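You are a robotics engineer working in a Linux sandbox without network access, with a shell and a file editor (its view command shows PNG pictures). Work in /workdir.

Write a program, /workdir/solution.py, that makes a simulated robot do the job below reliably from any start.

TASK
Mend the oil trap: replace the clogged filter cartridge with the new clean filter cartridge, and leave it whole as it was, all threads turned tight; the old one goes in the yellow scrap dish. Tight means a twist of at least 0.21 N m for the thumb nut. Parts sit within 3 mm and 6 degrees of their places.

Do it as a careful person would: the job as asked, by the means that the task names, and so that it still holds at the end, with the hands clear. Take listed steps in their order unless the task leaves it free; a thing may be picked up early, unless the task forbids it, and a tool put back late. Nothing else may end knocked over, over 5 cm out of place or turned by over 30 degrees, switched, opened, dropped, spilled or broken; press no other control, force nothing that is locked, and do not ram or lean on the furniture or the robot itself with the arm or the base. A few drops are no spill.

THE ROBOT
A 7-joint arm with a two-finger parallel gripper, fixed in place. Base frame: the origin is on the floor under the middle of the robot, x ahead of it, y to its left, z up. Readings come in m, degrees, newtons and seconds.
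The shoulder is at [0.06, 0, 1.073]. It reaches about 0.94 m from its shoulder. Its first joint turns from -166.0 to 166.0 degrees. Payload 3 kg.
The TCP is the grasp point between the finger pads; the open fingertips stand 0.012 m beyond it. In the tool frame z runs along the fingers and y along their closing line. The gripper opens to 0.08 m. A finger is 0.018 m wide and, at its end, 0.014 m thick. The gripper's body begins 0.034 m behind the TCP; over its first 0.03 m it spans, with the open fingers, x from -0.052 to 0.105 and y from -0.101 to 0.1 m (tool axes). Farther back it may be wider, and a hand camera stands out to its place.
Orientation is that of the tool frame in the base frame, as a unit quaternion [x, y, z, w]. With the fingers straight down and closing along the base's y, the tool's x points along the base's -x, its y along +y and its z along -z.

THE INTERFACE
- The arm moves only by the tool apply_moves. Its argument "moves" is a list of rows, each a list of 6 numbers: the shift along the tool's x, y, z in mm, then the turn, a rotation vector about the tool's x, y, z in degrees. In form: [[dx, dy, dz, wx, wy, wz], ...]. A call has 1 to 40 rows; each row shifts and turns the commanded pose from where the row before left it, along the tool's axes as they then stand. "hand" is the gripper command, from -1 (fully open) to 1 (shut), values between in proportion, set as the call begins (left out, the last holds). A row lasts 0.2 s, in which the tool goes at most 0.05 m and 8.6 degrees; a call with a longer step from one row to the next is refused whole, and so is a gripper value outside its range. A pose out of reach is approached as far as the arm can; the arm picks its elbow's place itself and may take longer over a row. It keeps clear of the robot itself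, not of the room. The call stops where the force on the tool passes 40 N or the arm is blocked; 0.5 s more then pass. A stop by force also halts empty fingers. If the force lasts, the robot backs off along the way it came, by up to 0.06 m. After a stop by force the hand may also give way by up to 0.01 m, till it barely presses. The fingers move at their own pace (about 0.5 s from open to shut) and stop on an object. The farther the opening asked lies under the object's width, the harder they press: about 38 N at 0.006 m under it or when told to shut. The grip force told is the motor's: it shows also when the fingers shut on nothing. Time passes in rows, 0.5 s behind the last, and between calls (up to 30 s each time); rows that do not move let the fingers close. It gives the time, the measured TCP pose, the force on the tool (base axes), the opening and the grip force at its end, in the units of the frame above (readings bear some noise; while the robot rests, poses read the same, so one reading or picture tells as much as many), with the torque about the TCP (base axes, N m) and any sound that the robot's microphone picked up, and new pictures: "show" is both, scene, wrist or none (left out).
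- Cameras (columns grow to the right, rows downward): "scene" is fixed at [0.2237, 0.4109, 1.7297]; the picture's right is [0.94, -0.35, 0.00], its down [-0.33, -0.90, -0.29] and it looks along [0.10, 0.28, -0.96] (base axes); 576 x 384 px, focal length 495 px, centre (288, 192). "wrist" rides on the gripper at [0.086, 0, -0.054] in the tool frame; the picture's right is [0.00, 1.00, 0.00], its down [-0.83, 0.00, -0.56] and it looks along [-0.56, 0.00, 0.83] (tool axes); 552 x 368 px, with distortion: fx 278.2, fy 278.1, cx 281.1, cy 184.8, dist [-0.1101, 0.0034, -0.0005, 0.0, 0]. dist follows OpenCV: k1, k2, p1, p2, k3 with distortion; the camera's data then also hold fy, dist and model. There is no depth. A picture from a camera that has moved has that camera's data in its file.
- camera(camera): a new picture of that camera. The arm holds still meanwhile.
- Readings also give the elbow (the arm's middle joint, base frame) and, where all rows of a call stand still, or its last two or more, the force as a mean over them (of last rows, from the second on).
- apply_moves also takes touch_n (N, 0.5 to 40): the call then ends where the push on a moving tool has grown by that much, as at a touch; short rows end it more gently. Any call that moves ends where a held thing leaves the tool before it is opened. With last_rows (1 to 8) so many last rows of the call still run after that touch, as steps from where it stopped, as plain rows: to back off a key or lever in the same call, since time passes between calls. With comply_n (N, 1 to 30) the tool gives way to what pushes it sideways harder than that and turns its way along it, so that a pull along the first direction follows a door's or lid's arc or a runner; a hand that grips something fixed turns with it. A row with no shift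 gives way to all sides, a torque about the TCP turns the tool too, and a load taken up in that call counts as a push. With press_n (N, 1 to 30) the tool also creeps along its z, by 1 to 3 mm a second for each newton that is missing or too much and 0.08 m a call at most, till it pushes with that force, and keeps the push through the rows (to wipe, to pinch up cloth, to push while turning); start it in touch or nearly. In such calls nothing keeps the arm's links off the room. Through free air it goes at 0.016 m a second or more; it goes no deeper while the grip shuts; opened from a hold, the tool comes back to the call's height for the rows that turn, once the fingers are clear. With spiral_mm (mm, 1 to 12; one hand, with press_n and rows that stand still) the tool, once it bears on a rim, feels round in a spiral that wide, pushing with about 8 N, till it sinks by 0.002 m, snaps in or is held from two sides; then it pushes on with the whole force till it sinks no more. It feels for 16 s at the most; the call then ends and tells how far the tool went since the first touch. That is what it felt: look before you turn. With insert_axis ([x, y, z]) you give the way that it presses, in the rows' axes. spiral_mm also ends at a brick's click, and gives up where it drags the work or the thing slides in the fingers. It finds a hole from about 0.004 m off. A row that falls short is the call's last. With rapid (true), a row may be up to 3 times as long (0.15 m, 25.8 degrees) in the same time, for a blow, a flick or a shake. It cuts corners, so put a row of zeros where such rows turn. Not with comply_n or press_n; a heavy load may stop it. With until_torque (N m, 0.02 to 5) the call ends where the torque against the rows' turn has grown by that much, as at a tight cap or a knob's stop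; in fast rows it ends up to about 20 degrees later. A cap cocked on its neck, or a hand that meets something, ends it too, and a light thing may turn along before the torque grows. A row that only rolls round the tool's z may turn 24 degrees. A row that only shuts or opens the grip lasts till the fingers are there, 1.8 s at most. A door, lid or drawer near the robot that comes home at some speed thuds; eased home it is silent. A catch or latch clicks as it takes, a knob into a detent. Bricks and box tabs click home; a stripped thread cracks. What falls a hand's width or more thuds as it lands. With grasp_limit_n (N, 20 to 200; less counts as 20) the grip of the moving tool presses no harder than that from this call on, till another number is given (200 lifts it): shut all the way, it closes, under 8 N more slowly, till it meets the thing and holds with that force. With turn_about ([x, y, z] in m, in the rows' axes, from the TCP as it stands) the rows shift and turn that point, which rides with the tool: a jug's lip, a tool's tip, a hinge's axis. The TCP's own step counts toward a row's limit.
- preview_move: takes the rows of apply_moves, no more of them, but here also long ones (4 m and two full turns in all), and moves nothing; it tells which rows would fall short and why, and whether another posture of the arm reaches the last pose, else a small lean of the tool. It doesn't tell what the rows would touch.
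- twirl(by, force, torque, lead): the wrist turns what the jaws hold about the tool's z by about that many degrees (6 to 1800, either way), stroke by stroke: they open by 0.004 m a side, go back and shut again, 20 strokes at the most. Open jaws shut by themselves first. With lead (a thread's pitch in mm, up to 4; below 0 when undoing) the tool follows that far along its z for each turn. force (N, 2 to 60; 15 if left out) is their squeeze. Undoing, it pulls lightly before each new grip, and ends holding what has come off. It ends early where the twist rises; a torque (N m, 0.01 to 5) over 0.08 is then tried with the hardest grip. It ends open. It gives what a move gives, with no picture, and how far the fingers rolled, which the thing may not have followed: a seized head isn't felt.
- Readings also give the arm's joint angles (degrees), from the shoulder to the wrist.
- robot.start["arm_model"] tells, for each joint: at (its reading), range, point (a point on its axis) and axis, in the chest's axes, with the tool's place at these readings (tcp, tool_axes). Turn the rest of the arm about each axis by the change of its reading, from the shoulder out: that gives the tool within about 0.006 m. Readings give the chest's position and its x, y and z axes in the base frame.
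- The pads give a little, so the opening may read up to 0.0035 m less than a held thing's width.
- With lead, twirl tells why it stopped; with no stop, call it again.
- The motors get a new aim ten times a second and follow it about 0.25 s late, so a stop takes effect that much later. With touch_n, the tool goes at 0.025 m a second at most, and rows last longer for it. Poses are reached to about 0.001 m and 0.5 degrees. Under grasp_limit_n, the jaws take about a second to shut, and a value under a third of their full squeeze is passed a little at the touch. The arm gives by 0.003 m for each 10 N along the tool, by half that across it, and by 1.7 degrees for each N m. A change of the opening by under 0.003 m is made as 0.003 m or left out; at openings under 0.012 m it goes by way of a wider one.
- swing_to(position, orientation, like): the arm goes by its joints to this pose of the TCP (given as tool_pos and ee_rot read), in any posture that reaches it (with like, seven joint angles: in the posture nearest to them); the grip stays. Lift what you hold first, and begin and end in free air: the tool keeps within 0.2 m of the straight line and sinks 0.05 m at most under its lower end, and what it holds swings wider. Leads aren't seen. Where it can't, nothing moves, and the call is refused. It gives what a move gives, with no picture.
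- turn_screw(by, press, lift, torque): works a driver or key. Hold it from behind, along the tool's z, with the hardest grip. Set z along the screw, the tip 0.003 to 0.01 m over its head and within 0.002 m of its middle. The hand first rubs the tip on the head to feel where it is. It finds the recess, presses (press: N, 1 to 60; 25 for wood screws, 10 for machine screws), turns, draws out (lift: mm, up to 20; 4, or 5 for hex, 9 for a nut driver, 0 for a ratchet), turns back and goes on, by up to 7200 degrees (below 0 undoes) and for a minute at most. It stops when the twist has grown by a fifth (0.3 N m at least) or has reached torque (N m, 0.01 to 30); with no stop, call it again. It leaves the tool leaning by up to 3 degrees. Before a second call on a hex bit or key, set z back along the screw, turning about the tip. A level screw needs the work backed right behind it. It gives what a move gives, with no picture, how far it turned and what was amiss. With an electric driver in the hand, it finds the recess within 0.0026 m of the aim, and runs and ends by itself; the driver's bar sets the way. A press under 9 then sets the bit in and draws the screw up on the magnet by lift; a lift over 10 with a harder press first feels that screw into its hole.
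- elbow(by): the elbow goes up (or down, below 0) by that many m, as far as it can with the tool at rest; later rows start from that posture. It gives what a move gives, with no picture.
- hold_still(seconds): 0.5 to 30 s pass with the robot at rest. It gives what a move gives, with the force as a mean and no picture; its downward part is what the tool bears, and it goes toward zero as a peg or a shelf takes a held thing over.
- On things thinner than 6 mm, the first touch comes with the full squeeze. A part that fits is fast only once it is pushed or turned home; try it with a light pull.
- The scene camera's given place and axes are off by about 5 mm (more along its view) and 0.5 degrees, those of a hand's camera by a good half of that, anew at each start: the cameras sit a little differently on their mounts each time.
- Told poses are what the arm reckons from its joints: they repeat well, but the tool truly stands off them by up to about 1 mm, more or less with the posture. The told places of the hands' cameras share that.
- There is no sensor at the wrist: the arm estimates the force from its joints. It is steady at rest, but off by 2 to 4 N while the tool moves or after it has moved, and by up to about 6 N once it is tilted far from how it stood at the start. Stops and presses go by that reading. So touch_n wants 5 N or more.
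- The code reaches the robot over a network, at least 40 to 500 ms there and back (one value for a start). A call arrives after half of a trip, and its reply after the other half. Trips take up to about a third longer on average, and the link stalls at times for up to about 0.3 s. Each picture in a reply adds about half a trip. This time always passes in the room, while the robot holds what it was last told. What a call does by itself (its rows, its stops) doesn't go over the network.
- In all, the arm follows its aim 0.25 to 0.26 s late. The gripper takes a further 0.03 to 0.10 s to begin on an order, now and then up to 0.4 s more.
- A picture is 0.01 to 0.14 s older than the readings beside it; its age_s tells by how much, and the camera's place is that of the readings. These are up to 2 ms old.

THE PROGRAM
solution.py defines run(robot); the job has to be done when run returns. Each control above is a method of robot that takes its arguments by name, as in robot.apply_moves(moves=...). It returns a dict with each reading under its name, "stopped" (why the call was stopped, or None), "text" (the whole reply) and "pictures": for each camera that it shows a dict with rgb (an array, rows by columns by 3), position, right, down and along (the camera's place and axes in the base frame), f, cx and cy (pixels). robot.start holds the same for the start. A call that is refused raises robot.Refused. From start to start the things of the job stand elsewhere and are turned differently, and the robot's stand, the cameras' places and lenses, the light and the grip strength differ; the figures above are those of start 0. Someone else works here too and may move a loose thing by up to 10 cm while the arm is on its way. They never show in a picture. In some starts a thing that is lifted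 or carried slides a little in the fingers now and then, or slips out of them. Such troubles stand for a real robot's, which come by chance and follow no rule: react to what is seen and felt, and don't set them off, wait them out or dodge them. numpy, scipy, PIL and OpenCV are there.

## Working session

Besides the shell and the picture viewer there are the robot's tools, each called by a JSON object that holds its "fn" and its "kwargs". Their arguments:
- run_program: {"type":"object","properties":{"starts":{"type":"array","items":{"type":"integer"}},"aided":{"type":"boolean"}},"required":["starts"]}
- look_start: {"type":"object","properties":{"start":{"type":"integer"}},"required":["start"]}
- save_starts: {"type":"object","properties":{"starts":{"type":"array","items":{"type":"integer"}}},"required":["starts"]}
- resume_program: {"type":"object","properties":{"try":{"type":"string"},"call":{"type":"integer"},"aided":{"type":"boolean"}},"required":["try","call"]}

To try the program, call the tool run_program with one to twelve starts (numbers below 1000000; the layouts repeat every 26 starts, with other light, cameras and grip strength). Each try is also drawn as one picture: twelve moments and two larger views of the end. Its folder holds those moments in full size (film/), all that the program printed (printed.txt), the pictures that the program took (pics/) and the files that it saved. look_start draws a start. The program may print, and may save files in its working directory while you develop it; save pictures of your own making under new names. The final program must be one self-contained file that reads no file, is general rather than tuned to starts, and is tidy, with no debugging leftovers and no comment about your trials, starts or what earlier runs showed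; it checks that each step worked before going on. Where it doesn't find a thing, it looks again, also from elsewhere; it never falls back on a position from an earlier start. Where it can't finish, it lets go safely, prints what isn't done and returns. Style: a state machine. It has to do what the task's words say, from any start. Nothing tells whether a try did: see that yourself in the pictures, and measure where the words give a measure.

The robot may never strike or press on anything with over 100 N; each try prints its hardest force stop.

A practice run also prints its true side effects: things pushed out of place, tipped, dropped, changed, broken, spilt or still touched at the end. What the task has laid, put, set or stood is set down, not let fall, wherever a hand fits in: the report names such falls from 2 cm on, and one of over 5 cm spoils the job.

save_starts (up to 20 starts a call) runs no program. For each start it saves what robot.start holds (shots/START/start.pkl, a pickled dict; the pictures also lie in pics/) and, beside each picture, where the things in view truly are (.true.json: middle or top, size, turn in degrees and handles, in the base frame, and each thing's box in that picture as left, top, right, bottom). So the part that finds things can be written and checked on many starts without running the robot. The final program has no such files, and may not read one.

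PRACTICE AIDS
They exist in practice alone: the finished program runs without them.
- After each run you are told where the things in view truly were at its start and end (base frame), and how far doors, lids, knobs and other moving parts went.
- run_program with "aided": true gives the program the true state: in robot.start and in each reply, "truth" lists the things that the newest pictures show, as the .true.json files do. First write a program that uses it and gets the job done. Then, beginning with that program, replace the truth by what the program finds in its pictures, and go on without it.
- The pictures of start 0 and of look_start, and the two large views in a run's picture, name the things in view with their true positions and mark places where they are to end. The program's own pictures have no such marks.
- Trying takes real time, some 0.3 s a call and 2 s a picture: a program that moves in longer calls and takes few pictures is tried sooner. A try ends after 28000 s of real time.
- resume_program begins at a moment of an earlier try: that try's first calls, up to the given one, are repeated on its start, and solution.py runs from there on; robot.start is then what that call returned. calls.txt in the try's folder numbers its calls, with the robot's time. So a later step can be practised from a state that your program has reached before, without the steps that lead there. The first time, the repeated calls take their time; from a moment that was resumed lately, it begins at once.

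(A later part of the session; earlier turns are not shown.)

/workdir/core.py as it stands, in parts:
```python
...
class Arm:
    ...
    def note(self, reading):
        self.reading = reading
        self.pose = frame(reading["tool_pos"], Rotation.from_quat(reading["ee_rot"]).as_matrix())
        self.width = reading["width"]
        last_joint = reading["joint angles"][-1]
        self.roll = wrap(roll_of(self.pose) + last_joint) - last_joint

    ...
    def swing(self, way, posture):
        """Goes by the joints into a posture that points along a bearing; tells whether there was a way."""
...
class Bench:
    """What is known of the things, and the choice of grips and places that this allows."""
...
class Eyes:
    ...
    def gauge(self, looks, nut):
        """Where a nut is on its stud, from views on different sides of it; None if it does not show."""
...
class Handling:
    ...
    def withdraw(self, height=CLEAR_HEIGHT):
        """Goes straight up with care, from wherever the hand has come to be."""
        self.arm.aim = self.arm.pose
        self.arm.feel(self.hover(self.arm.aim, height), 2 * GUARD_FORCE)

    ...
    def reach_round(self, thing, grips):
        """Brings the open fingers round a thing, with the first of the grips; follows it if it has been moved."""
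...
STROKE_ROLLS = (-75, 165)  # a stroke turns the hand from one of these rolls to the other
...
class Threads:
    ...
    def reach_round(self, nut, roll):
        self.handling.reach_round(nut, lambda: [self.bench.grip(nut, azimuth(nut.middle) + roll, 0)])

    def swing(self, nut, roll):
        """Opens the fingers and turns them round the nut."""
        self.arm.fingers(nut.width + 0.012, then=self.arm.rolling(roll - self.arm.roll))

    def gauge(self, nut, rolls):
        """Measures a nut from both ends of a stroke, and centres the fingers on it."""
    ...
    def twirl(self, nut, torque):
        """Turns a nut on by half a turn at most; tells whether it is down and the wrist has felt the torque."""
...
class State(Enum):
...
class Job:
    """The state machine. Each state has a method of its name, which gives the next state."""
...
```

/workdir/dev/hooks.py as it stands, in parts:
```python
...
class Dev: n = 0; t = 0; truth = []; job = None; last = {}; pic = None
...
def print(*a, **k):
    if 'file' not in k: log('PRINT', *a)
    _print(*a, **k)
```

{"fn": "run_program", "kwargs": {"starts": [596,597,598,599,600,601,602,603,604,605,606,607]}}

```text
start 596: the program ran to its end; ended at 893 s after 412 calls; force stops 0; side effects: none; picture: runs/106_start596/film.png
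truly, at the start (base frame, m): oil trap base middle [0.243, 0.685, 0.787], turned -20.0 degrees; clean filter cartridge middle [0.44, 0.648, 0.753], turned 71.0 degrees; trap bowl middle [0.243, 0.685, 0.788], turned -20.0 degrees; clamp bar middle [0.243, 0.685, 0.827], turned -20.0 degrees; thumb nut middle [0.19, 0.703, 0.84], turned -20.0 degrees; thumb nut middle [0.295, 0.666, 0.84], turned -20.0 degrees; clogged filter cartridge middle [0.243, 0.685, 0.78], turned -20.0 degrees; yellow scrap dish top [0.047, 0.793, 0.732], turned 0.0 degrees
truly, at the end (base frame, m): oil trap base middle [0.244, 0.685, 0.787], turned -20.0 degrees; clean filter cartridge middle [0.244, 0.685, 0.78], turned 86.0 degrees; trap bowl middle [0.244, 0.685, 0.788], turned -120.0 degrees; clamp bar middle [0.244, 0.685, 0.827], turned -20.0 degrees; thumb nut middle [0.191, 0.704, 0.84], turned -162.0 degrees; thumb nut middle [0.297, 0.666, 0.84], turned -101.0 degrees; clogged filter cartridge middle [0.048, 0.791, 0.757], turned -2.0 degrees; yellow scrap dish top [0.047, 0.793, 0.732], turned 0.0 degrees; parts board middle [0.237, 0.712, 0.727], turned 0.0 degrees; scrap dish middle [0.047, 0.793, 0.74], turned 0.0 degrees
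Trying to take off the clamp bar: the arm did not get where it was sent (stopped in row 4: the held thing left the tool; the commanded pose is now the measured one).
The oil trap is mended, and the clogged cartridge is in the scrap dish.

start 597: the program ran to its end; ended at 765 s after 422 calls; force stops 0; side effects: none; picture: runs/106_start597/film.png
truly, at the start (base frame, m): oil trap base middle [0.261, 0.606, 0.787], turned 34.0 degrees; clean filter cartridge middle [0.488, 0.582, 0.753], turned -1.0 degrees; trap bowl middle [0.261, 0.606, 0.788], turned 34.0 degrees; clamp bar middle [0.261, 0.606, 0.827], turned 34.0 degrees; thumb nut middle [0.214, 0.575, 0.84], turned 34.0 degrees; thumb nut middle [0.308, 0.637, 0.84], turned 34.0 degrees; clogged filter cartridge middle [0.261, 0.606, 0.78], turned 34.0 degrees; yellow scrap dish top [0.061, 0.729, 0.732], turned 1.0 degrees; parts board middle [0.252, 0.651, 0.727], turned 1.0 degrees; scrap dish middle [0.061, 0.729, 0.74], turned 1.0 degrees
truly, at the end (base frame, m): oil trap base middle [0.262, 0.608, 0.787], turned 32.0 degrees; clean filter cartridge middle [0.262, 0.608, 0.78], turned 73.0 degrees; trap bowl middle [0.261, 0.609, 0.788], turned 93.0 degrees; clamp bar middle [0.261, 0.609, 0.827], turned 32.0 degrees; thumb nut middle [0.214, 0.579, 0.84], turned -114.0 degrees; thumb nut middle [0.309, 0.638, 0.84], turned -101.0 degrees; clogged filter cartridge middle [0.06, 0.731, 0.757], turned 64.0 degrees; yellow scrap dish top [0.061, 0.73, 0.732], turned 1.0 degrees; parts board middle [0.252, 0.651, 0.727], turned 1.0 degrees; scrap dish middle [0.061, 0.73, 0.74], turned 1.0 degrees
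The oil trap is mended, and the clogged cartridge is in the scrap dish.

start 598: the program ran to its end; ended at 969 s after 461 calls; force stops 0; side effects: none; picture: runs/106_start598/film.png
truly, at the start (base frame, m): oil trap base middle [0.326, 0.672, 0.787], turned 18.0 degrees; clean filter cartridge middle [0.593, 0.614, 0.739], turned 86.0 degrees; trap bowl middle [0.326, 0.672, 0.788], turned 18.0 degrees; clamp bar middle [0.326, 0.672, 0.827], turned 18.0 degrees; thumb nut middle [0.273, 0.654, 0.84], turned 18.0 degrees; thumb nut middle [0.379, 0.689, 0.84], turned 18.0 degrees; clogged filter cartridge middle [0.326, 0.672, 0.78], turned 18.0 degrees; yellow scrap dish top [0.12, 0.785, 0.732], turned 0.0 degrees
truly, at the end (base frame, m): oil trap base middle [0.327, 0.666, 0.787], turned 16.0 degrees; clean filter cartridge middle [0.327, 0.666, 0.78], turned 18.0 degrees; trap bowl middle [0.328, 0.667, 0.788], turned -148.0 degrees; clamp bar middle [0.328, 0.667, 0.827], turned 16.0 degrees; thumb nut middle [0.273, 0.651, 0.84], turned -151.0 degrees; thumb nut middle [0.381, 0.682, 0.84], turned 155.0 degrees; clogged filter cartridge middle [0.124, 0.786, 0.757], turned 37.0 degrees; yellow scrap dish top [0.12, 0.785, 0.732], turned 0.0 degrees; parts board middle [0.31, 0.705, 0.727], turned 0.0 degrees; scrap dish middle [0.12, 0.785, 0.74], turned 0.0 degrees
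Trying to fit the bowl: the arm did not get where it was sent (stopped in row 9: the held thing left the tool; the commanded pose is now the measured one).
The oil trap is mended, and the clogged cartridge is in the scrap dish.

start 599: the program ran to its end; ended at 899 s after 406 calls; force stops 0; side effects: none; picture: runs/106_start599/film.png
truly, at the start (base frame, m): oil trap base middle [0.685, 0.271, 0.787], turned -97.0 degrees; clean filter cartridge middle [0.577, 0.132, 0.753], turned 123.0 degrees; trap bowl middle [0.685, 0.271, 0.788], turned -97.0 degrees; clamp bar middle [0.685, 0.271, 0.827], turned -97.0 degrees; thumb nut middle [0.692, 0.326, 0.84], turned -97.0 degrees; thumb nut middle [0.678, 0.215, 0.84], turned -97.0 degrees; clogged filter cartridge middle [0.685, 0.271, 0.78], turned -97.0 degrees; yellow scrap dish top [0.683, 0.445, 0.732], turned -88.0 degrees; purple toner plug middle [0.642, -0.127, 0.726], turned 90.0 degrees; red toner plug middle [0.642, -0.169, 0.726], turned 90.0 degrees; yellow toner plug middle [0.642, -0.084, 0.726], turned 90.0 degrees; orange toner plug middle [0.642, -0.212, 0.726], turned 90.0 degrees; blue toner plug middle [0.642, -0.254, 0.726], turned 90.0 degrees; green toner plug middle [0.642, -0.297, 0.726], turned 90.0 degrees; purple toner plug middle [0.702, -0.148, 0.726], turned 90.0 degrees; yellow toner plug middle [0.702, -0.106, 0.726], turned 90.0 degrees
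truly, at the end (base frame, m): oil trap base middle [0.683, 0.27, 0.787], turned -99.0 degrees; clean filter cartridge middle [0.683, 0.27, 0.78], turned 110.0 degrees; trap bowl middle [0.684, 0.27, 0.788], turned -29.0 degrees; clamp bar middle [0.684, 0.27, 0.827], turned -99.0 degrees; thumb nut middle [0.692, 0.326, 0.84], turned 116.0 degrees; thumb nut middle [0.674, 0.215, 0.84], turned 114.0 degrees; clogged filter cartridge middle [0.685, 0.445, 0.757], turned -85.0 degrees; yellow scrap dish top [0.684, 0.446, 0.732], turned -88.0 degrees; parts board middle [0.609, 0.253, 0.727], turned -88.0 degrees; scrap dish middle [0.684, 0.446, 0.74], turned -88.0 degrees; oil trap leaflet middle [0.913, 0.213, 0.853], turned -86.0 degrees; yellow toner plug middle [0.642, -0.084, 0.726], turned 90.0 degrees
The oil trap is mended, and the clogged cartridge is in the scrap dish.

start 600: the program ran to its end; ended at 792 s after 414 calls; force stops 0; side effects: none; picture: runs/106_start600/film.png
truly, at the start (base frame, m): oil trap base middle [0.321, 0.636, 0.787], turned -12.0 degrees; clean filter cartridge middle [0.506, 0.746, 0.753], turned 67.0 degrees; trap bowl middle [0.321, 0.636, 0.788], turned -12.0 degrees; clamp bar middle [0.321, 0.636, 0.827], turned -12.0 degrees; thumb nut middle [0.267, 0.648, 0.84], turned -12.0 degrees; thumb nut middle [0.376, 0.625, 0.84], turned -12.0 degrees; clogged filter cartridge middle [0.321, 0.636, 0.78], turned -12.0 degrees; yellow scrap dish top [0.179, 0.787, 0.732], turned 0.0 degrees; purple face towel middle [-0.076, 0.8, 0.743], its own corners [[-0.154, 0.728, 0.728], [0.003, 0.722, 0.739], [-0.005, 0.864, 0.753], [-0.132, 0.816, 0.763]], 29% lying open; white towel dish middle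 [-0.075, 0.8, 0.74], turned 0.0 degrees
truly, at the end (base frame, m): oil trap base middle [0.322, 0.638, 0.787], turned -14.0 degrees; clean filter cartridge middle [0.322, 0.638, 0.78], turned 104.0 degrees; trap bowl middle [0.322, 0.638, 0.788], turned -13.0 degrees; clamp bar middle [0.322, 0.638, 0.827], turned -14.0 degrees; thumb nut middle [0.268, 0.652, 0.84], turned -166.0 degrees; thumb nut middle [0.376, 0.624, 0.84], turned 91.0 degrees; clogged filter cartridge middle [0.178, 0.776, 0.757], turned 1.0 degrees; yellow scrap dish top [0.18, 0.787, 0.732], turned 0.0 degrees; parts board middle [0.37, 0.707, 0.727], turned 0.0 degrees; scrap dish middle [0.18, 0.787, 0.74], turned 0.0 degrees
The oil trap is mended, and the clogged cartridge is in the scrap dish.

start 601: the program ran to its end; ended at 747 s after 413 calls; force stops 0; side effects: none; picture: runs/106_start601/film.png
truly, at the start (base frame, m): oil trap base middle [0.286, 0.556, 0.787], turned -1.0 degrees; clean filter cartridge middle [0.468, 0.573, 0.753], turned 62.0 degrees; trap bowl middle [0.286, 0.556, 0.788], turned -1.0 degrees; clamp bar middle [0.286, 0.556, 0.827], turned -1.0 degrees; thumb nut middle [0.23, 0.557, 0.84], turned -1.0 degrees; thumb nut middle [0.342, 0.555, 0.84], turned -1.0 degrees; clogged filter cartridge middle [0.286, 0.556, 0.78], turned -1.0 degrees; yellow scrap dish top [0.18, 0.689, 0.732], turned 2.0 degrees; scrap dish middle [0.18, 0.689, 0.74], turned 2.0 degrees
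truly, at the end (base frame, m): oil trap base middle [0.287, 0.556, 0.787], turned -3.0 degrees; clean filter cartridge middle [0.287, 0.556, 0.78], turned 103.0 degrees; trap bowl middle [0.287, 0.556, 0.788], turned 15.0 degrees; clamp bar middle [0.287, 0.557, 0.827], turned -3.0 degrees; thumb nut middle [0.231, 0.559, 0.841], turned 123.0 degrees; thumb nut middle [0.343, 0.553, 0.84], turned 135.0 degrees; clogged filter cartridge middle [0.181, 0.69, 0.757], turned 11.0 degrees; yellow scrap dish top [0.18, 0.69, 0.732], turned 2.0 degrees; parts board middle [0.372, 0.615, 0.727], turned 2.0 degrees; scrap dish middle [0.18, 0.69, 0.74], turned 2.0 degrees
The oil trap is mended, and the clogged cartridge is in the scrap dish.

start 602: the program ran to its end; ended at 814 s after 442 calls; force stops 0; side effects: none; picture: runs/106_start602/film.png
truly, at the start (base frame, m): oil trap base middle [0.354, 0.747, 0.787], turned 49.0 degrees; clean filter cartridge middle [0.544, 0.683, 0.753], turned -111.0 degrees; trap bowl middle [0.354, 0.747, 0.788], turned 49.0 degrees; clamp bar middle [0.354, 0.747, 0.827], turned 49.0 degrees; thumb nut middle [0.317, 0.705, 0.84], turned 49.0 degrees; thumb nut middle [0.391, 0.789, 0.84], turned 49.0 degrees; clogged filter cartridge middle [0.354, 0.747, 0.78], turned 49.0 degrees; yellow scrap dish top [0.141, 0.796, 0.732], turned -3.0 degrees
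truly, at the end (base frame, m): oil trap base middle [0.354, 0.747, 0.787], turned 49.0 degrees; clean filter cartridge middle [0.354, 0.747, 0.78], turned -33.0 degrees; trap bowl middle [0.354, 0.747, 0.788], turned 20.0 degrees; clamp bar middle [0.354, 0.747, 0.827], turned 49.0 degrees; thumb nut middle [0.317, 0.705, 0.84], turned -84.0 degrees; thumb nut middle [0.391, 0.789, 0.84], turned -53.0 degrees; clogged filter cartridge middle [0.142, 0.786, 0.757], turned 65.0 degrees; yellow scrap dish top [0.141, 0.796, 0.732], turned -3.0 degrees; parts board middle [0.327, 0.707, 0.727], turned -3.0 degrees; scrap dish middle [0.141, 0.796, 0.74], turned -3.0 degrees; oil trap leaflet middle [0.316, 1.002, 0.853], turned -4.0 degrees; yellow toner plug middle [0.634, 0.742, 0.726], turned -180.0 degrees
The oil trap is mended, and the clogged cartridge is in the scrap dish.

start 603: the program ran to its end; ended at 783 s after 429 calls; force stops 0; side effects: none; picture: runs/106_start603/film.png
truly, at the start (base frame, m): oil trap base middle [0.513, 0.654, 0.787], turned -20.0 degrees; clean filter cartridge middle [0.561, 0.538, 0.753], turned -23.0 degrees; trap bowl middle [0.513, 0.654, 0.788], turned -20.0 degrees; clamp bar middle [0.513, 0.654, 0.827], turned -20.0 degrees; thumb nut middle [0.461, 0.674, 0.84], turned -20.0 degrees; thumb nut middle [0.566, 0.635, 0.84], turned -20.0 degrees; clogged filter cartridge middle [0.513, 0.654, 0.78], turned -20.0 degrees; yellow scrap dish top [0.261, 0.699, 0.732], turned -4.0 degrees
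truly, at the end (base frame, m): oil trap base middle [0.514, 0.653, 0.787], turned -20.0 degrees; clean filter cartridge middle [0.514, 0.653, 0.78], turned -36.0 degrees; trap bowl middle [0.514, 0.653, 0.788], turned -10.0 degrees; clamp bar middle [0.514, 0.654, 0.827], turned -20.0 degrees; thumb nut middle [0.461, 0.672, 0.84], turned -153.0 degrees; thumb nut middle [0.567, 0.634, 0.84], turned -118.0 degrees; clogged filter cartridge middle [0.263, 0.701, 0.757], turned -11.0 degrees; yellow scrap dish top [0.262, 0.699, 0.732], turned -4.0 degrees; parts board middle [0.445, 0.606, 0.727], turned -4.0 degrees; scrap dish middle [0.262, 0.699, 0.74], turned -4.0 degrees; yellow toner plug middle [0.734, 0.642, 0.726], turned -180.0 degrees; oil trap leaflet middle [0.331, 0.929, 0.853], turned 5.0 degrees; yellow toner plug middle [0.756, 0.702, 0.726], turned 180.0 degrees; purple toner plug middle [0.777, 0.642, 0.726], turned -180.0 degrees
The oil trap is mended, and the clogged cartridge is in the scrap dish.

start 604: the program ran to its end; ended at 766 s after 396 calls; force stops 0; side effects: none; picture: runs/106_start604/film.png
truly, at the start (base frame, m): oil trap base middle [0.455, 0.636, 0.787], turned 13.0 degrees; clean filter cartridge middle [0.465, 0.477, 0.753], turned 121.0 degrees; trap bowl middle [0.455, 0.636, 0.788], turned 13.0 degrees; clamp bar middle [0.455, 0.636, 0.827], turned 13.0 degrees; thumb nut middle [0.4, 0.623, 0.84], turned 13.0 degrees; thumb nut middle [0.51, 0.648, 0.84], turned 13.0 degrees; clogged filter cartridge middle [0.455, 0.636, 0.78], turned 13.0 degrees; yellow scrap dish top [0.195, 0.552, 0.732], turned -101.0 degrees
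truly, at the end (base frame, m): oil trap base middle [0.456, 0.635, 0.787], turned 11.0 degrees; clean filter cartridge middle [0.456, 0.635, 0.78], turned 158.0 degrees; trap bowl middle [0.457, 0.636, 0.788], turned 81.0 degrees; clamp bar middle [0.456, 0.636, 0.827], turned 11.0 degrees; thumb nut middle [0.401, 0.625, 0.84], turned -24.0 degrees; thumb nut middle [0.511, 0.646, 0.84], turned -124.0 degrees; clogged filter cartridge middle [0.194, 0.55, 0.757], turned 32.0 degrees; yellow scrap dish top [0.195, 0.552, 0.732], turned -101.0 degrees; parts board middle [0.344, 0.552, 0.727], turned 5.0 degrees; scrap dish middle [0.195, 0.552, 0.74], turned -101.0 degrees; yellow toner plug middle [0.634, 0.592, 0.726], turned -180.0 degrees; yellow toner plug middle [0.655, 0.652, 0.726], turned -180.0 degrees; purple toner plug middle [0.677, 0.592, 0.726], turned -180.0 degrees; oil trap leaflet middle [0.282, 0.875, 0.853], turned 3.0 degrees; purple toner plug middle [0.698, 0.652, 0.726], turned -180.0 degrees; red toner plug middle [0.719, 0.592, 0.726], turned -180.0 degrees
The oil trap is mended, and the clogged cartridge is in the scrap dish.

start 605: the program ran to its end; ended at 784 s after 426 calls; force stops 0; side effects: none; picture: runs/106_start605/film.png
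truly, at the start (base frame, m): oil trap base middle [0.365, 0.655, 0.787], turned 5.0 degrees; clean filter cartridge middle [0.527, 0.696, 0.753], turned 139.0 degrees; trap bowl middle [0.365, 0.655, 0.788], turned 5.0 degrees; clamp bar middle [0.365, 0.655, 0.827], turned 5.0 degrees; thumb nut middle [0.309, 0.65, 0.84], turned 5.0 degrees; thumb nut middle [0.42, 0.66, 0.84], turned 5.0 degrees; clogged filter cartridge middle [0.365, 0.655, 0.78], turned 5.0 degrees; yellow scrap dish top [0.16, 0.773, 0.732], turned 3.0 degrees
truly, at the end (base frame, m): oil trap base middle [0.364, 0.655, 0.787], turned 5.0 degrees; clean filter cartridge middle [0.364, 0.655, 0.78], turned -167.0 degrees; trap bowl middle [0.364, 0.656, 0.788], turned 85.0 degrees; clamp bar middle [0.364, 0.656, 0.827], turned 4.0 degrees; thumb nut middle [0.309, 0.65, 0.84], turned -53.0 degrees; thumb nut middle [0.42, 0.66, 0.84], turned -100.0 degrees; clogged filter cartridge middle [0.161, 0.775, 0.757], turned 24.0 degrees; yellow scrap dish top [0.16, 0.773, 0.732], turned 3.0 degrees; parts board middle [0.353, 0.702, 0.727], turned 3.0 degrees; scrap dish middle [0.16, 0.773, 0.74], turned 3.0 degrees
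The oil trap is mended, and the clogged cartridge is in the scrap dish.

start 606: the program ran to its end; ended at 762 s after 411 calls; force stops 0; side effects: none; picture: runs/106_start606/film.png
truly, at the start (base frame, m): oil trap base middle [0.288, 0.678, 0.787], turned -50.0 degrees; clean filter cartridge middle [0.177, 0.634, 0.753], turned -81.0 degrees; trap bowl middle [0.288, 0.678, 0.788], turned -50.0 degrees; clamp bar middle [0.288, 0.678, 0.827], turned -50.0 degrees; thumb nut middle [0.252, 0.721, 0.84], turned -50.0 degrees; thumb nut middle [0.324, 0.634, 0.84], turned -50.0 degrees; clogged filter cartridge middle [0.288, 0.678, 0.78], turned -50.0 degrees; yellow scrap dish top [0.094, 0.747, 0.732], turned 129.0 degrees
truly, at the end (base frame, m): oil trap base middle [0.288, 0.677, 0.787], turned -52.0 degrees; clean filter cartridge middle [0.288, 0.677, 0.78], turned -11.0 degrees; trap bowl middle [0.288, 0.677, 0.788], turned -22.0 degrees; clamp bar middle [0.288, 0.677, 0.827], turned -52.0 degrees; thumb nut middle [0.254, 0.721, 0.84], turned -165.0 degrees; thumb nut middle [0.322, 0.632, 0.84], turned -172.0 degrees; clogged filter cartridge middle [0.096, 0.747, 0.757], turned -35.0 degrees; yellow scrap dish top [0.094, 0.747, 0.732], turned 129.0 degrees; parts board middle [0.195, 0.667, 0.727], turned -47.0 degrees; scrap dish middle [0.094, 0.747, 0.74], turned 129.0 degrees; yellow toner plug middle [0.443, 0.465, 0.726], turned 135.0 degrees; oil trap leaflet middle [0.402, 0.86, 0.853], turned -46.0 degrees; yellow toner plug middle [0.5, 0.492, 0.726], turned 135.0 degrees; purple toner plug middle [0.473, 0.435, 0.726], turned 135.0 degrees; purple toner plug middle [0.531, 0.462, 0.726], turned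 135.0 degrees; red toner plug middle [0.503, 0.405, 0.726], turned 135.0 degrees
Trying to measure the trap: the trap is not where it was.
The oil trap is mended, and the clogged cartridge is in the scrap dish.

start 607: the program ran to its end; ended at 939 s after 421 calls; force stops 0; side effects: none; picture: runs/106_start607/film.png
truly, at the start (base frame, m): oil trap base middle [0.464, 0.682, 0.787], turned -9.0 degrees; clean filter cartridge middle [0.533, 0.588, 0.753], turned -91.0 degrees; trap bowl middle [0.464, 0.682, 0.788], turned -9.0 degrees; clamp bar middle [0.464, 0.682, 0.827], turned -9.0 degrees; thumb nut middle [0.409, 0.691, 0.84], turned -9.0 degrees; thumb nut middle [0.519, 0.673, 0.84], turned -9.0 degrees; clogged filter cartridge middle [0.464, 0.682, 0.78], turned -9.0 degrees; yellow scrap dish top [0.257, 0.648, 0.732], turned -10.0 degrees
truly, at the end (base frame, m): oil trap base middle [0.464, 0.682, 0.787], turned -9.0 degrees; clean filter cartridge middle [0.464, 0.682, 0.78], turned -85.0 degrees; trap bowl middle [0.465, 0.682, 0.788], turned 0.0 degrees; clamp bar middle [0.464, 0.682, 0.827], turned -9.0 degrees; thumb nut middle [0.409, 0.691, 0.84], turned -135.0 degrees; thumb nut middle [0.519, 0.673, 0.84], turned -26.0 degrees; clogged filter cartridge middle [0.257, 0.645, 0.757], turned -14.0 degrees; yellow scrap dish top [0.257, 0.648, 0.732], turned -10.0 degrees; parts board middle [0.408, 0.655, 0.727], turned -3.0 degrees; scrap dish middle [0.257, 0.648, 0.74], turned -10.0 degrees; oil trap leaflet middle [0.378, 0.96, 0.853], turned 3.0 degrees; yellow toner plug middle [0.734, 0.692, 0.726], turned -180.0 degrees
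The oil trap is mended, and the clogged cartridge is in the scrap dish.
```

```bash
cd /workdir; ls runs/106_start601; tail -75 runs/106_start601/calls.txt | grep -n twirl -B1; for r in runs/106_start*; do echo -n "$r: "; awk '/twirl/{printf "%.0f ", $2-p} {p=$2}' $r/calls.txt; echo; done
python3 - <<'E'
from PIL import Image
import glob
ims=[]
for r in sorted(glob.glob('/workdir/runs/106_start*')):
    im=Image.open(r+'/film.png'); ims.append(im)
print(ims[0].size)
E
```

```text
calls.txt
film
film.png
pics
printed.txt
solution.py
25-363 639.8 s apply_moves
26:364 651.7 s twirl
--
38-376 670.8 s apply_moves
39:377 683.9 s twirl
--
51-389 702.4 s apply_moves
52:390 712.4 s twirl
--
64-402 727.0 s apply_moves
65:403 738.5 s twirl
runs/106_start596: 16 14 17 20 
runs/106_start597: 9 12 15 11 10 
runs/106_start598: 13 16 12 10 
runs/106_start599: 14 16 18 10 
runs/106_start600: 14 19 10 12 
runs/106_start601: 12 13 10 12 
runs/106_start602: 13 12 18 20 
runs/106_start603: 17 11 11 18 
runs/106_start604: 16 14 12 11 
runs/106_start605: 15 18 10 14 
runs/106_start606: 16 15 17 11 
runs/106_start607: 16 18 12 19 
(1280, 1000)
```

View /workdir/runs/106_start601/film.png

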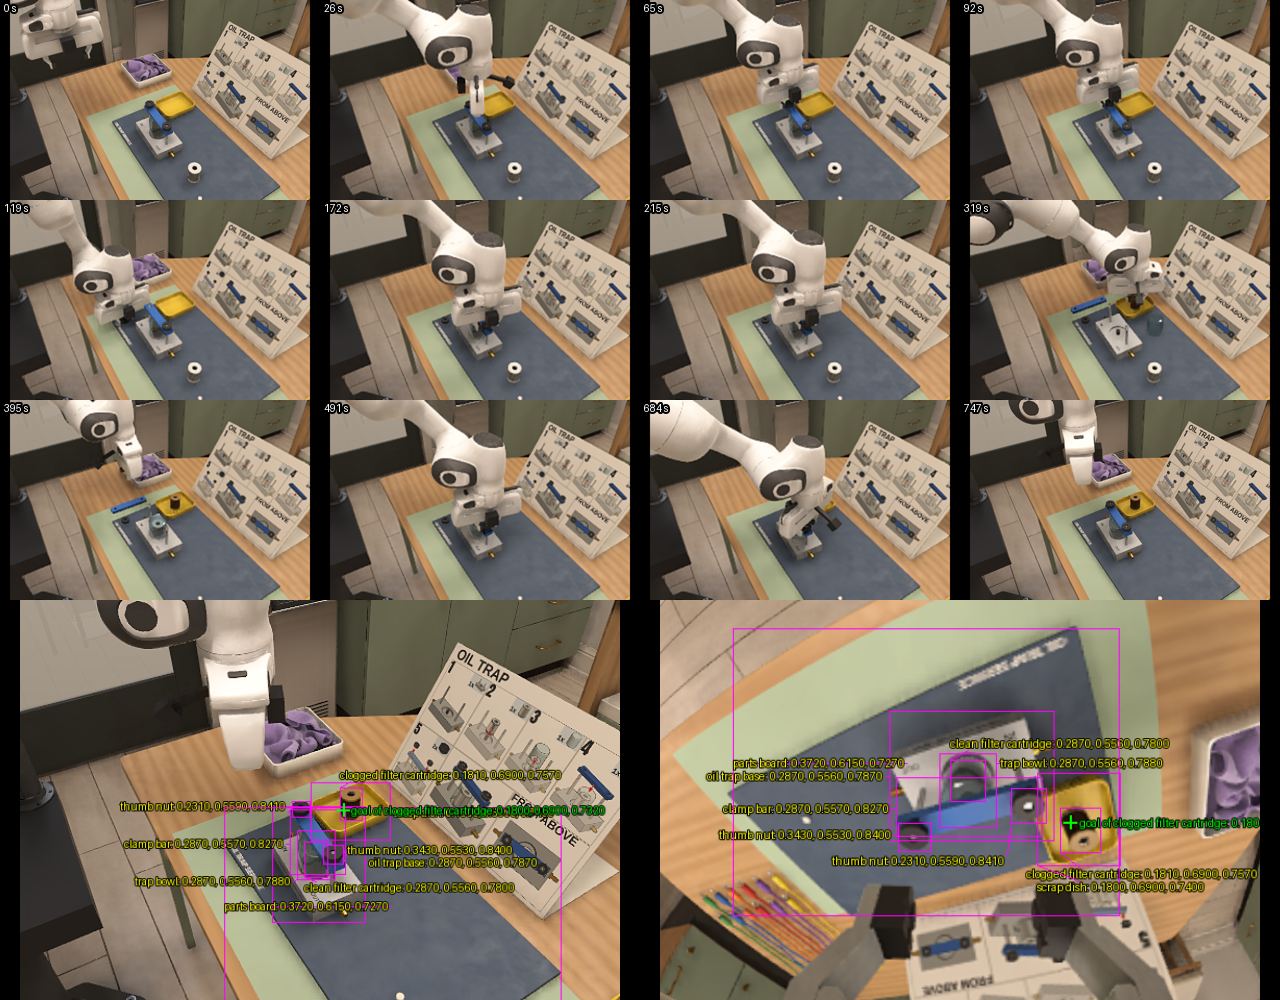

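```bash
cd /workdir && for f in dev/tight.py dev/tight2.py dev/tight4.py dev/tight5.py dev/mk.py; do echo "## $f"; cat $f; done; tail -3 runs/106_start601/calls.txt
```

```text
## dev/tight.py

def _check(self):
    def yaws(): 
        base = [t['yaw'] for t in Dev.truth if t['name'] == 'oil trap base']
        return [(round(t['centre'][0], 3), t['yaw']) for t in Dev.truth if t['name'] == 'thumb nut'], base
    print('tilts', [(t['name'][:9], t.get('tilt')) for t in Dev.truth if t['name'] in TRUE.values()])
    for nut in self.bench.nuts[::-1]:
        self.threads.reach_round(nut, STROKE_ROLLS[0]); self.threads.gauge(nut, STROKE_ROLLS)
        before = yaws()
        r = self.robot.twirl(by=180, lead=1.25, torque=0.21, force=15); self.arm.note(r)
        print(nut.name, before, '->', yaws(), 'rose to the torque' in r['text'], [l[:170] for l in r['text'].split('\n') if 'roll' in l or 'twist' in l])
        self.handling.withdraw(); self.threads.swing(nut, np.clip(self.arm.roll, *STROKE_ROLLS))
    return State.DONE
Job.ready_cartridge = _check
_init = Bench.__init__
def _init2(self):
    _init(self); self.clean.holder, self.clean.local = self.trap, self.clean.seat
Bench.__init__ = _init2
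## dev/tight2.py

def _check(self):
    arm = self.arm
    def yaw(nut):
        ts = [t for t in Dev.truth if t['name'] == 'thumb nut']
        return min(ts, key=lambda t: length(nut.middle - t['centre']))['yaw']
    def creep(nut, n, step):
        out = []
        for _ in range(n):
            arm.send(arm.rolling(step / 2) * 2 + [STILL] * 4)
            out.append((round(arm.reading['moment'][2], 2), round(float(heading_of(arm.pose)), 1), yaw(nut)))
        return out
    for nut in self.bench.nuts[::-1]:
        self.threads.reach_round(nut, STROKE_ROLLS[0]); self.threads.gauge(nut, STROKE_ROLLS)
        self.threads.swing(nut, 100)
        free = creep(nut, 8, -0.5)
        arm.fingers(0)
        print(nut.name, 'free Mz', [m for m, _, _ in free], 'gripped', arm.reading['moment'][2], yaw(nut))
        held = creep(nut, 8, -0.5)
        print('  held Mz', [m for m, _, _ in held], 'hand', [round(h - free[-1][1], 1) for _, h, _ in held], 'yaw', [y for _, _, y in held])
        self.handling.release(nut)
        print('  free again', [m for m, _, _ in creep(nut, 5, -0.5)], yaw(nut))
        self.handling.withdraw()
    return State.DONE
Job.ready_cartridge = _check
_init = Bench.__init__
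def _init2(self):
    _init(self); self.clean.holder, self.clean.local = self.trap, self.clean.seat
Bench.__init__ = _init2
## dev/tight4.py

Job.ready_cartridge = lambda self: State.BRING_TRAP_NEAR
def _check(self):
    arm = self.arm
    def yaw(nut):
        ts = [t for t in Dev.truth if t['name'] == 'thumb nut']
        base = [t['yaw'] for t in Dev.truth if t['name'] == 'oil trap base'][0]
        return int(wrap(base - min(ts, key=lambda t: length(nut.middle - t['centre']))['yaw'])), base
    for nut in self.bench.nuts:
        out = []
        for torque in (0.1, 0.15, 0.21, 0.25, 0.3, 0.34, 0.38, 0.42):
            self.threads.reach_round(nut, STROKE_ROLLS[0]); self.threads.gauge(nut, STROKE_ROLLS)
            b = yaw(nut)[1]
            r = self.robot.twirl(by=90, lead=1.25, torque=torque, force=15); arm.note(r)
            out.append('%d%s%s%s' % (yaw(nut)[0], '' if 'rose to the torque' in r['text'] else 's', '' if abs(yaw(nut)[1] - b) < 2 else '(base%d)' % (yaw(nut)[1] - b), 'CRACK' * ('crack' in r['text'])))
            self.handling.withdraw(); self.threads.swing(nut, np.clip(arm.roll, *STROKE_ROLLS))
        print(nut.name[:6], *out, end=' | ')
    return State.DONE
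Job.undo_nuts = _check
## dev/tight5.py

Job.ready_cartridge = lambda self: State.BRING_TRAP_NEAR
def _check(self):
    arm, th = self.arm, self.threads
    A, B = self.bench.nuts
    def yaw(nut):
        ts = [t for t in Dev.truth if t['name'] == 'thumb nut']
        base = [t['yaw'] for t in Dev.truth if t['name'] == 'oil trap base'][0]
        return int(wrap(base - min(ts, key=lambda t: length(nut.middle - t['centre']))['yaw'] + 90) - 90), base
    th.reach_round(B, STROKE_ROLLS[1]); th.gauge(B, STROKE_ROLLS[::-1]); th.stroke(B, 230)
    self.handling.release(B); self.handling.withdraw()
    out, LOG = [], []
    for nut, torque, force, by in ((A, .3, 15, 180), (B, .3, 15, 180), (B, .5, 15, 180), (B, .5, 25, 90), (B, .5, 60, 90)):
        th.reach_round(nut, STROKE_ROLLS[0]); th.gauge(nut, STROKE_ROLLS)
        b, t = yaw(nut)[1], Dev.t
        r = self.robot.twirl(by=by, lead=1.25, torque=torque, force=force); arm.note(r)
        out.append('%d%s(b%d,%.0fs)%s' % (yaw(nut)[0], '' if 'rose to the torque' in r['text'] else 's', yaw(nut)[1] - b, Dev.t - t, 'CRACK' * ('crack' in r['text'])))
        LOG.append(('twirl', yaw(nut)[0], force, 'rose to the torque' in r['text']))
        self.handling.withdraw(); th.swing(nut, np.clip(arm.roll, *STROKE_ROLLS))
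    print(*out)
    th.reach_round(B, STROKE_ROLLS[1]); th.gauge(B, STROKE_ROLLS[::-1])
    top, b = yaw(B)
    for step in (5, -5):
        arm.fingers(0)
        for i in range(40):
            arm.send(arm.rolling(step / 2, step / 720 * THREAD_PITCH) * 2)
            LOG.append((step, yaw(B)[0], arm.reading['moment'][2], yaw(B)[1] - b))
            if abs(wrap(yaw(B)[1] - b)) > 12 or (yaw(B)[0] < top - 135 if step > 0 else yaw(B)[0] >= top or arm.roll < -80): break
        self.handling.release(B)
        th.swing(B, STROKE_ROLLS[1]); b = yaw(B)[1]
    self.handling.withdraw()
    pickle.dump(LOG, open('soft.pkl', 'wb'))
    return State.DONE
Job.undo_nuts = _check
## dev/mk.py
"usage: mk.py [resume=runs/..../st_x.pkl] [stop=STATE] [extra=file.py] | final"
import sys,glob,os
src=''.join(open(f).read() for f in sorted(glob.glob('/workdir/src/*.py')))
open('/workdir/core.py','w').write(src)
o=dict(a.split('=') for a in sys.argv[1:] if '=' in a)
if 'final' not in sys.argv:
    r=o.get('resume'); r=r and os.path.abspath(glob.glob(r)[0])
    src+=open('/workdir/dev/hooks.py').read()+f"\nRESUME={r!r}\nSTOP={o.get('stop')!r}\n"
    if 'extra' in o: src+=open(o['extra']).read()
compile(src,'s','exec'); open('/workdir/solution.py','w').write(src); print(len(src.split('\n')),'lines')
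411 746.7 s apply_moves
412 746.8 s camera
413 746.9 s camera
```

```bash
cd /workdir && cat > /tmp/x_tight.py <<'E'

def _check(self):
    def yaws(): 
        base = [t['yaw'] for t in Dev.truth if t['name'] == 'oil trap base']
        return [(round(t['centre'][0], 3), t['yaw']) for t in Dev.truth if t['name'] == 'thumb nut'], base
    for torque in (0.21, 0.3, 0.38):
      for nut in self.bench.nuts:
        self.threads.reach_round(nut, STROKE_ROLLS[0]); self.threads.gauge(nut, STROKE_ROLLS)
        before = yaws()
        r = self.robot.twirl(by=180, lead=1.25, torque=torque, force=25); self.arm.note(r)
        print(torque, nut.name, before, '->', yaws(), 'rose to the torque' in r['text'], [l[:40] for l in r['text'].split('\n') if 'roll' in l])
        self.handling.withdraw(); self.threads.swing(nut, np.clip(self.arm.roll, *STROKE_ROLLS))
    return State.DONE
Job.ready_cartridge = _check
_init = Bench.__init__
def _init2(self):
    _init(self); self.clean.holder, self.clean.local = self.trap, self.clean.seat
Bench.__init__ = _init2
E
python3 dev/mk.py extra=/tmp/x_tight.py
```

```text
2642 lines
```

{"fn": "resume_program", "kwargs": {"try": "106_start601", "call": 413, "aided": true}}

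```text
start 601: the program ran to its end; ended at 976 s after 89 calls; force stops 0; side effects: none; picture: runs/107_start601/film.png
truly, at the start (base frame, m): oil trap base middle [0.286, 0.556, 0.787], turned -1.0 degrees; clean filter cartridge middle [0.468, 0.573, 0.753], turned 62.0 degrees; trap bowl middle [0.286, 0.556, 0.788], turned -1.0 degrees; clamp bar middle [0.286, 0.556, 0.827], turned -1.0 degrees; thumb nut middle [0.23, 0.557, 0.84], turned -1.0 degrees; thumb nut middle [0.342, 0.555, 0.84], turned -1.0 degrees; clogged filter cartridge middle [0.286, 0.556, 0.78], turned -1.0 degrees; yellow scrap dish top [0.18, 0.689, 0.732], turned 2.0 degrees; scrap dish middle [0.18, 0.689, 0.74], turned 2.0 degrees
truly, at the end (base frame, m): oil trap base middle [0.287, 0.556, 0.787], turned -3.0 degrees; clean filter cartridge middle [0.287, 0.556, 0.78], turned 103.0 degrees; trap bowl middle [0.287, 0.556, 0.788], turned 15.0 degrees; clamp bar middle [0.287, 0.557, 0.827], turned -3.0 degrees; thumb nut middle [0.231, 0.559, 0.841], turned 120.0 degrees; thumb nut middle [0.343, 0.553, 0.84], turned 134.0 degrees; clogged filter cartridge middle [0.181, 0.69, 0.757], turned 11.0 degrees; yellow scrap dish top [0.18, 0.69, 0.732], turned 2.0 degrees; parts board middle [0.372, 0.615, 0.727], turned 2.0 degrees; scrap dish middle [0.18, 0.69, 0.74], turned 2.0 degrees; oil trap leaflet middle [0.323, 0.915, 0.853], turned 2.0 degrees
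0.21 first thumb nut ([(0.231, 123.0), (0.343, 135.0)], [-3.0]) -> ([(0.231, 123.0), (0.343, 135.0)], [-3.0]) True ['fingers rolled: 1.0']
0.21 second thumb nut ([(0.231, 123.0), (0.343, 135.0)], [-3.0]) -> ([(0.231, 123.0), (0.343, 135.0)], [-3.0]) True ['fingers rolled: 2.0']
0.3 first thumb nut ([(0.231, 123.0), (0.343, 135.0)], [-3.0]) -> ([(0.231, 122.0), (0.343, 135.0)], [-3.0]) True ['fingers rolled: 2.0']
0.3 second thumb nut ([(0.231, 122.0), (0.343, 135.0)], [-3.0]) -> ([(0.231, 122.0), (0.343, 135.0)], [-3.0]) True ['fingers rolled: 22.0']
0.38 first thumb nut ([(0.231, 122.0), (0.343, 135.0)], [-3.0]) -> ([(0.231, 120.0), (0.343, 135.0)], [-3.0]) True ['fingers rolled: 1.0']
0.38 second thumb nut ([(0.231, 120.0), (0.343, 135.0)], [-3.0]) -> ([(0.231, 120.0), (0.343, 134.0)], [-3.0]) True ['fingers rolled: 86.0']
calls 89 sim 976s real 275s cpu 20s
```

```bash
cd /workdir; python3 dev/mk.py final; cmp solution.py /tmp/solution_106.py && echo same; cat > dev/ends.py <<'E'
from PIL import Image, ImageDraw
import glob,sys
rs=sorted(glob.glob(f'/workdir/runs/{sys.argv[1]}_start*'))
s=Image.new('RGB',(4*480,3*320))
for i,r in enumerate(rs):
    im=Image.open(sorted(glob.glob(r+'/film/*.png'))[-1]).convert('RGB').resize((480,320),Image.LANCZOS)
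    ImageDraw.Draw(im).text((4,304),r[-3:],fill=(255,255,0)); s.paste(im,((i%4)*480,(i//4)*320))
s.save('/tmp/a.png')
E
python3 dev/ends.py 106
```

```text
2499 lines
same
```

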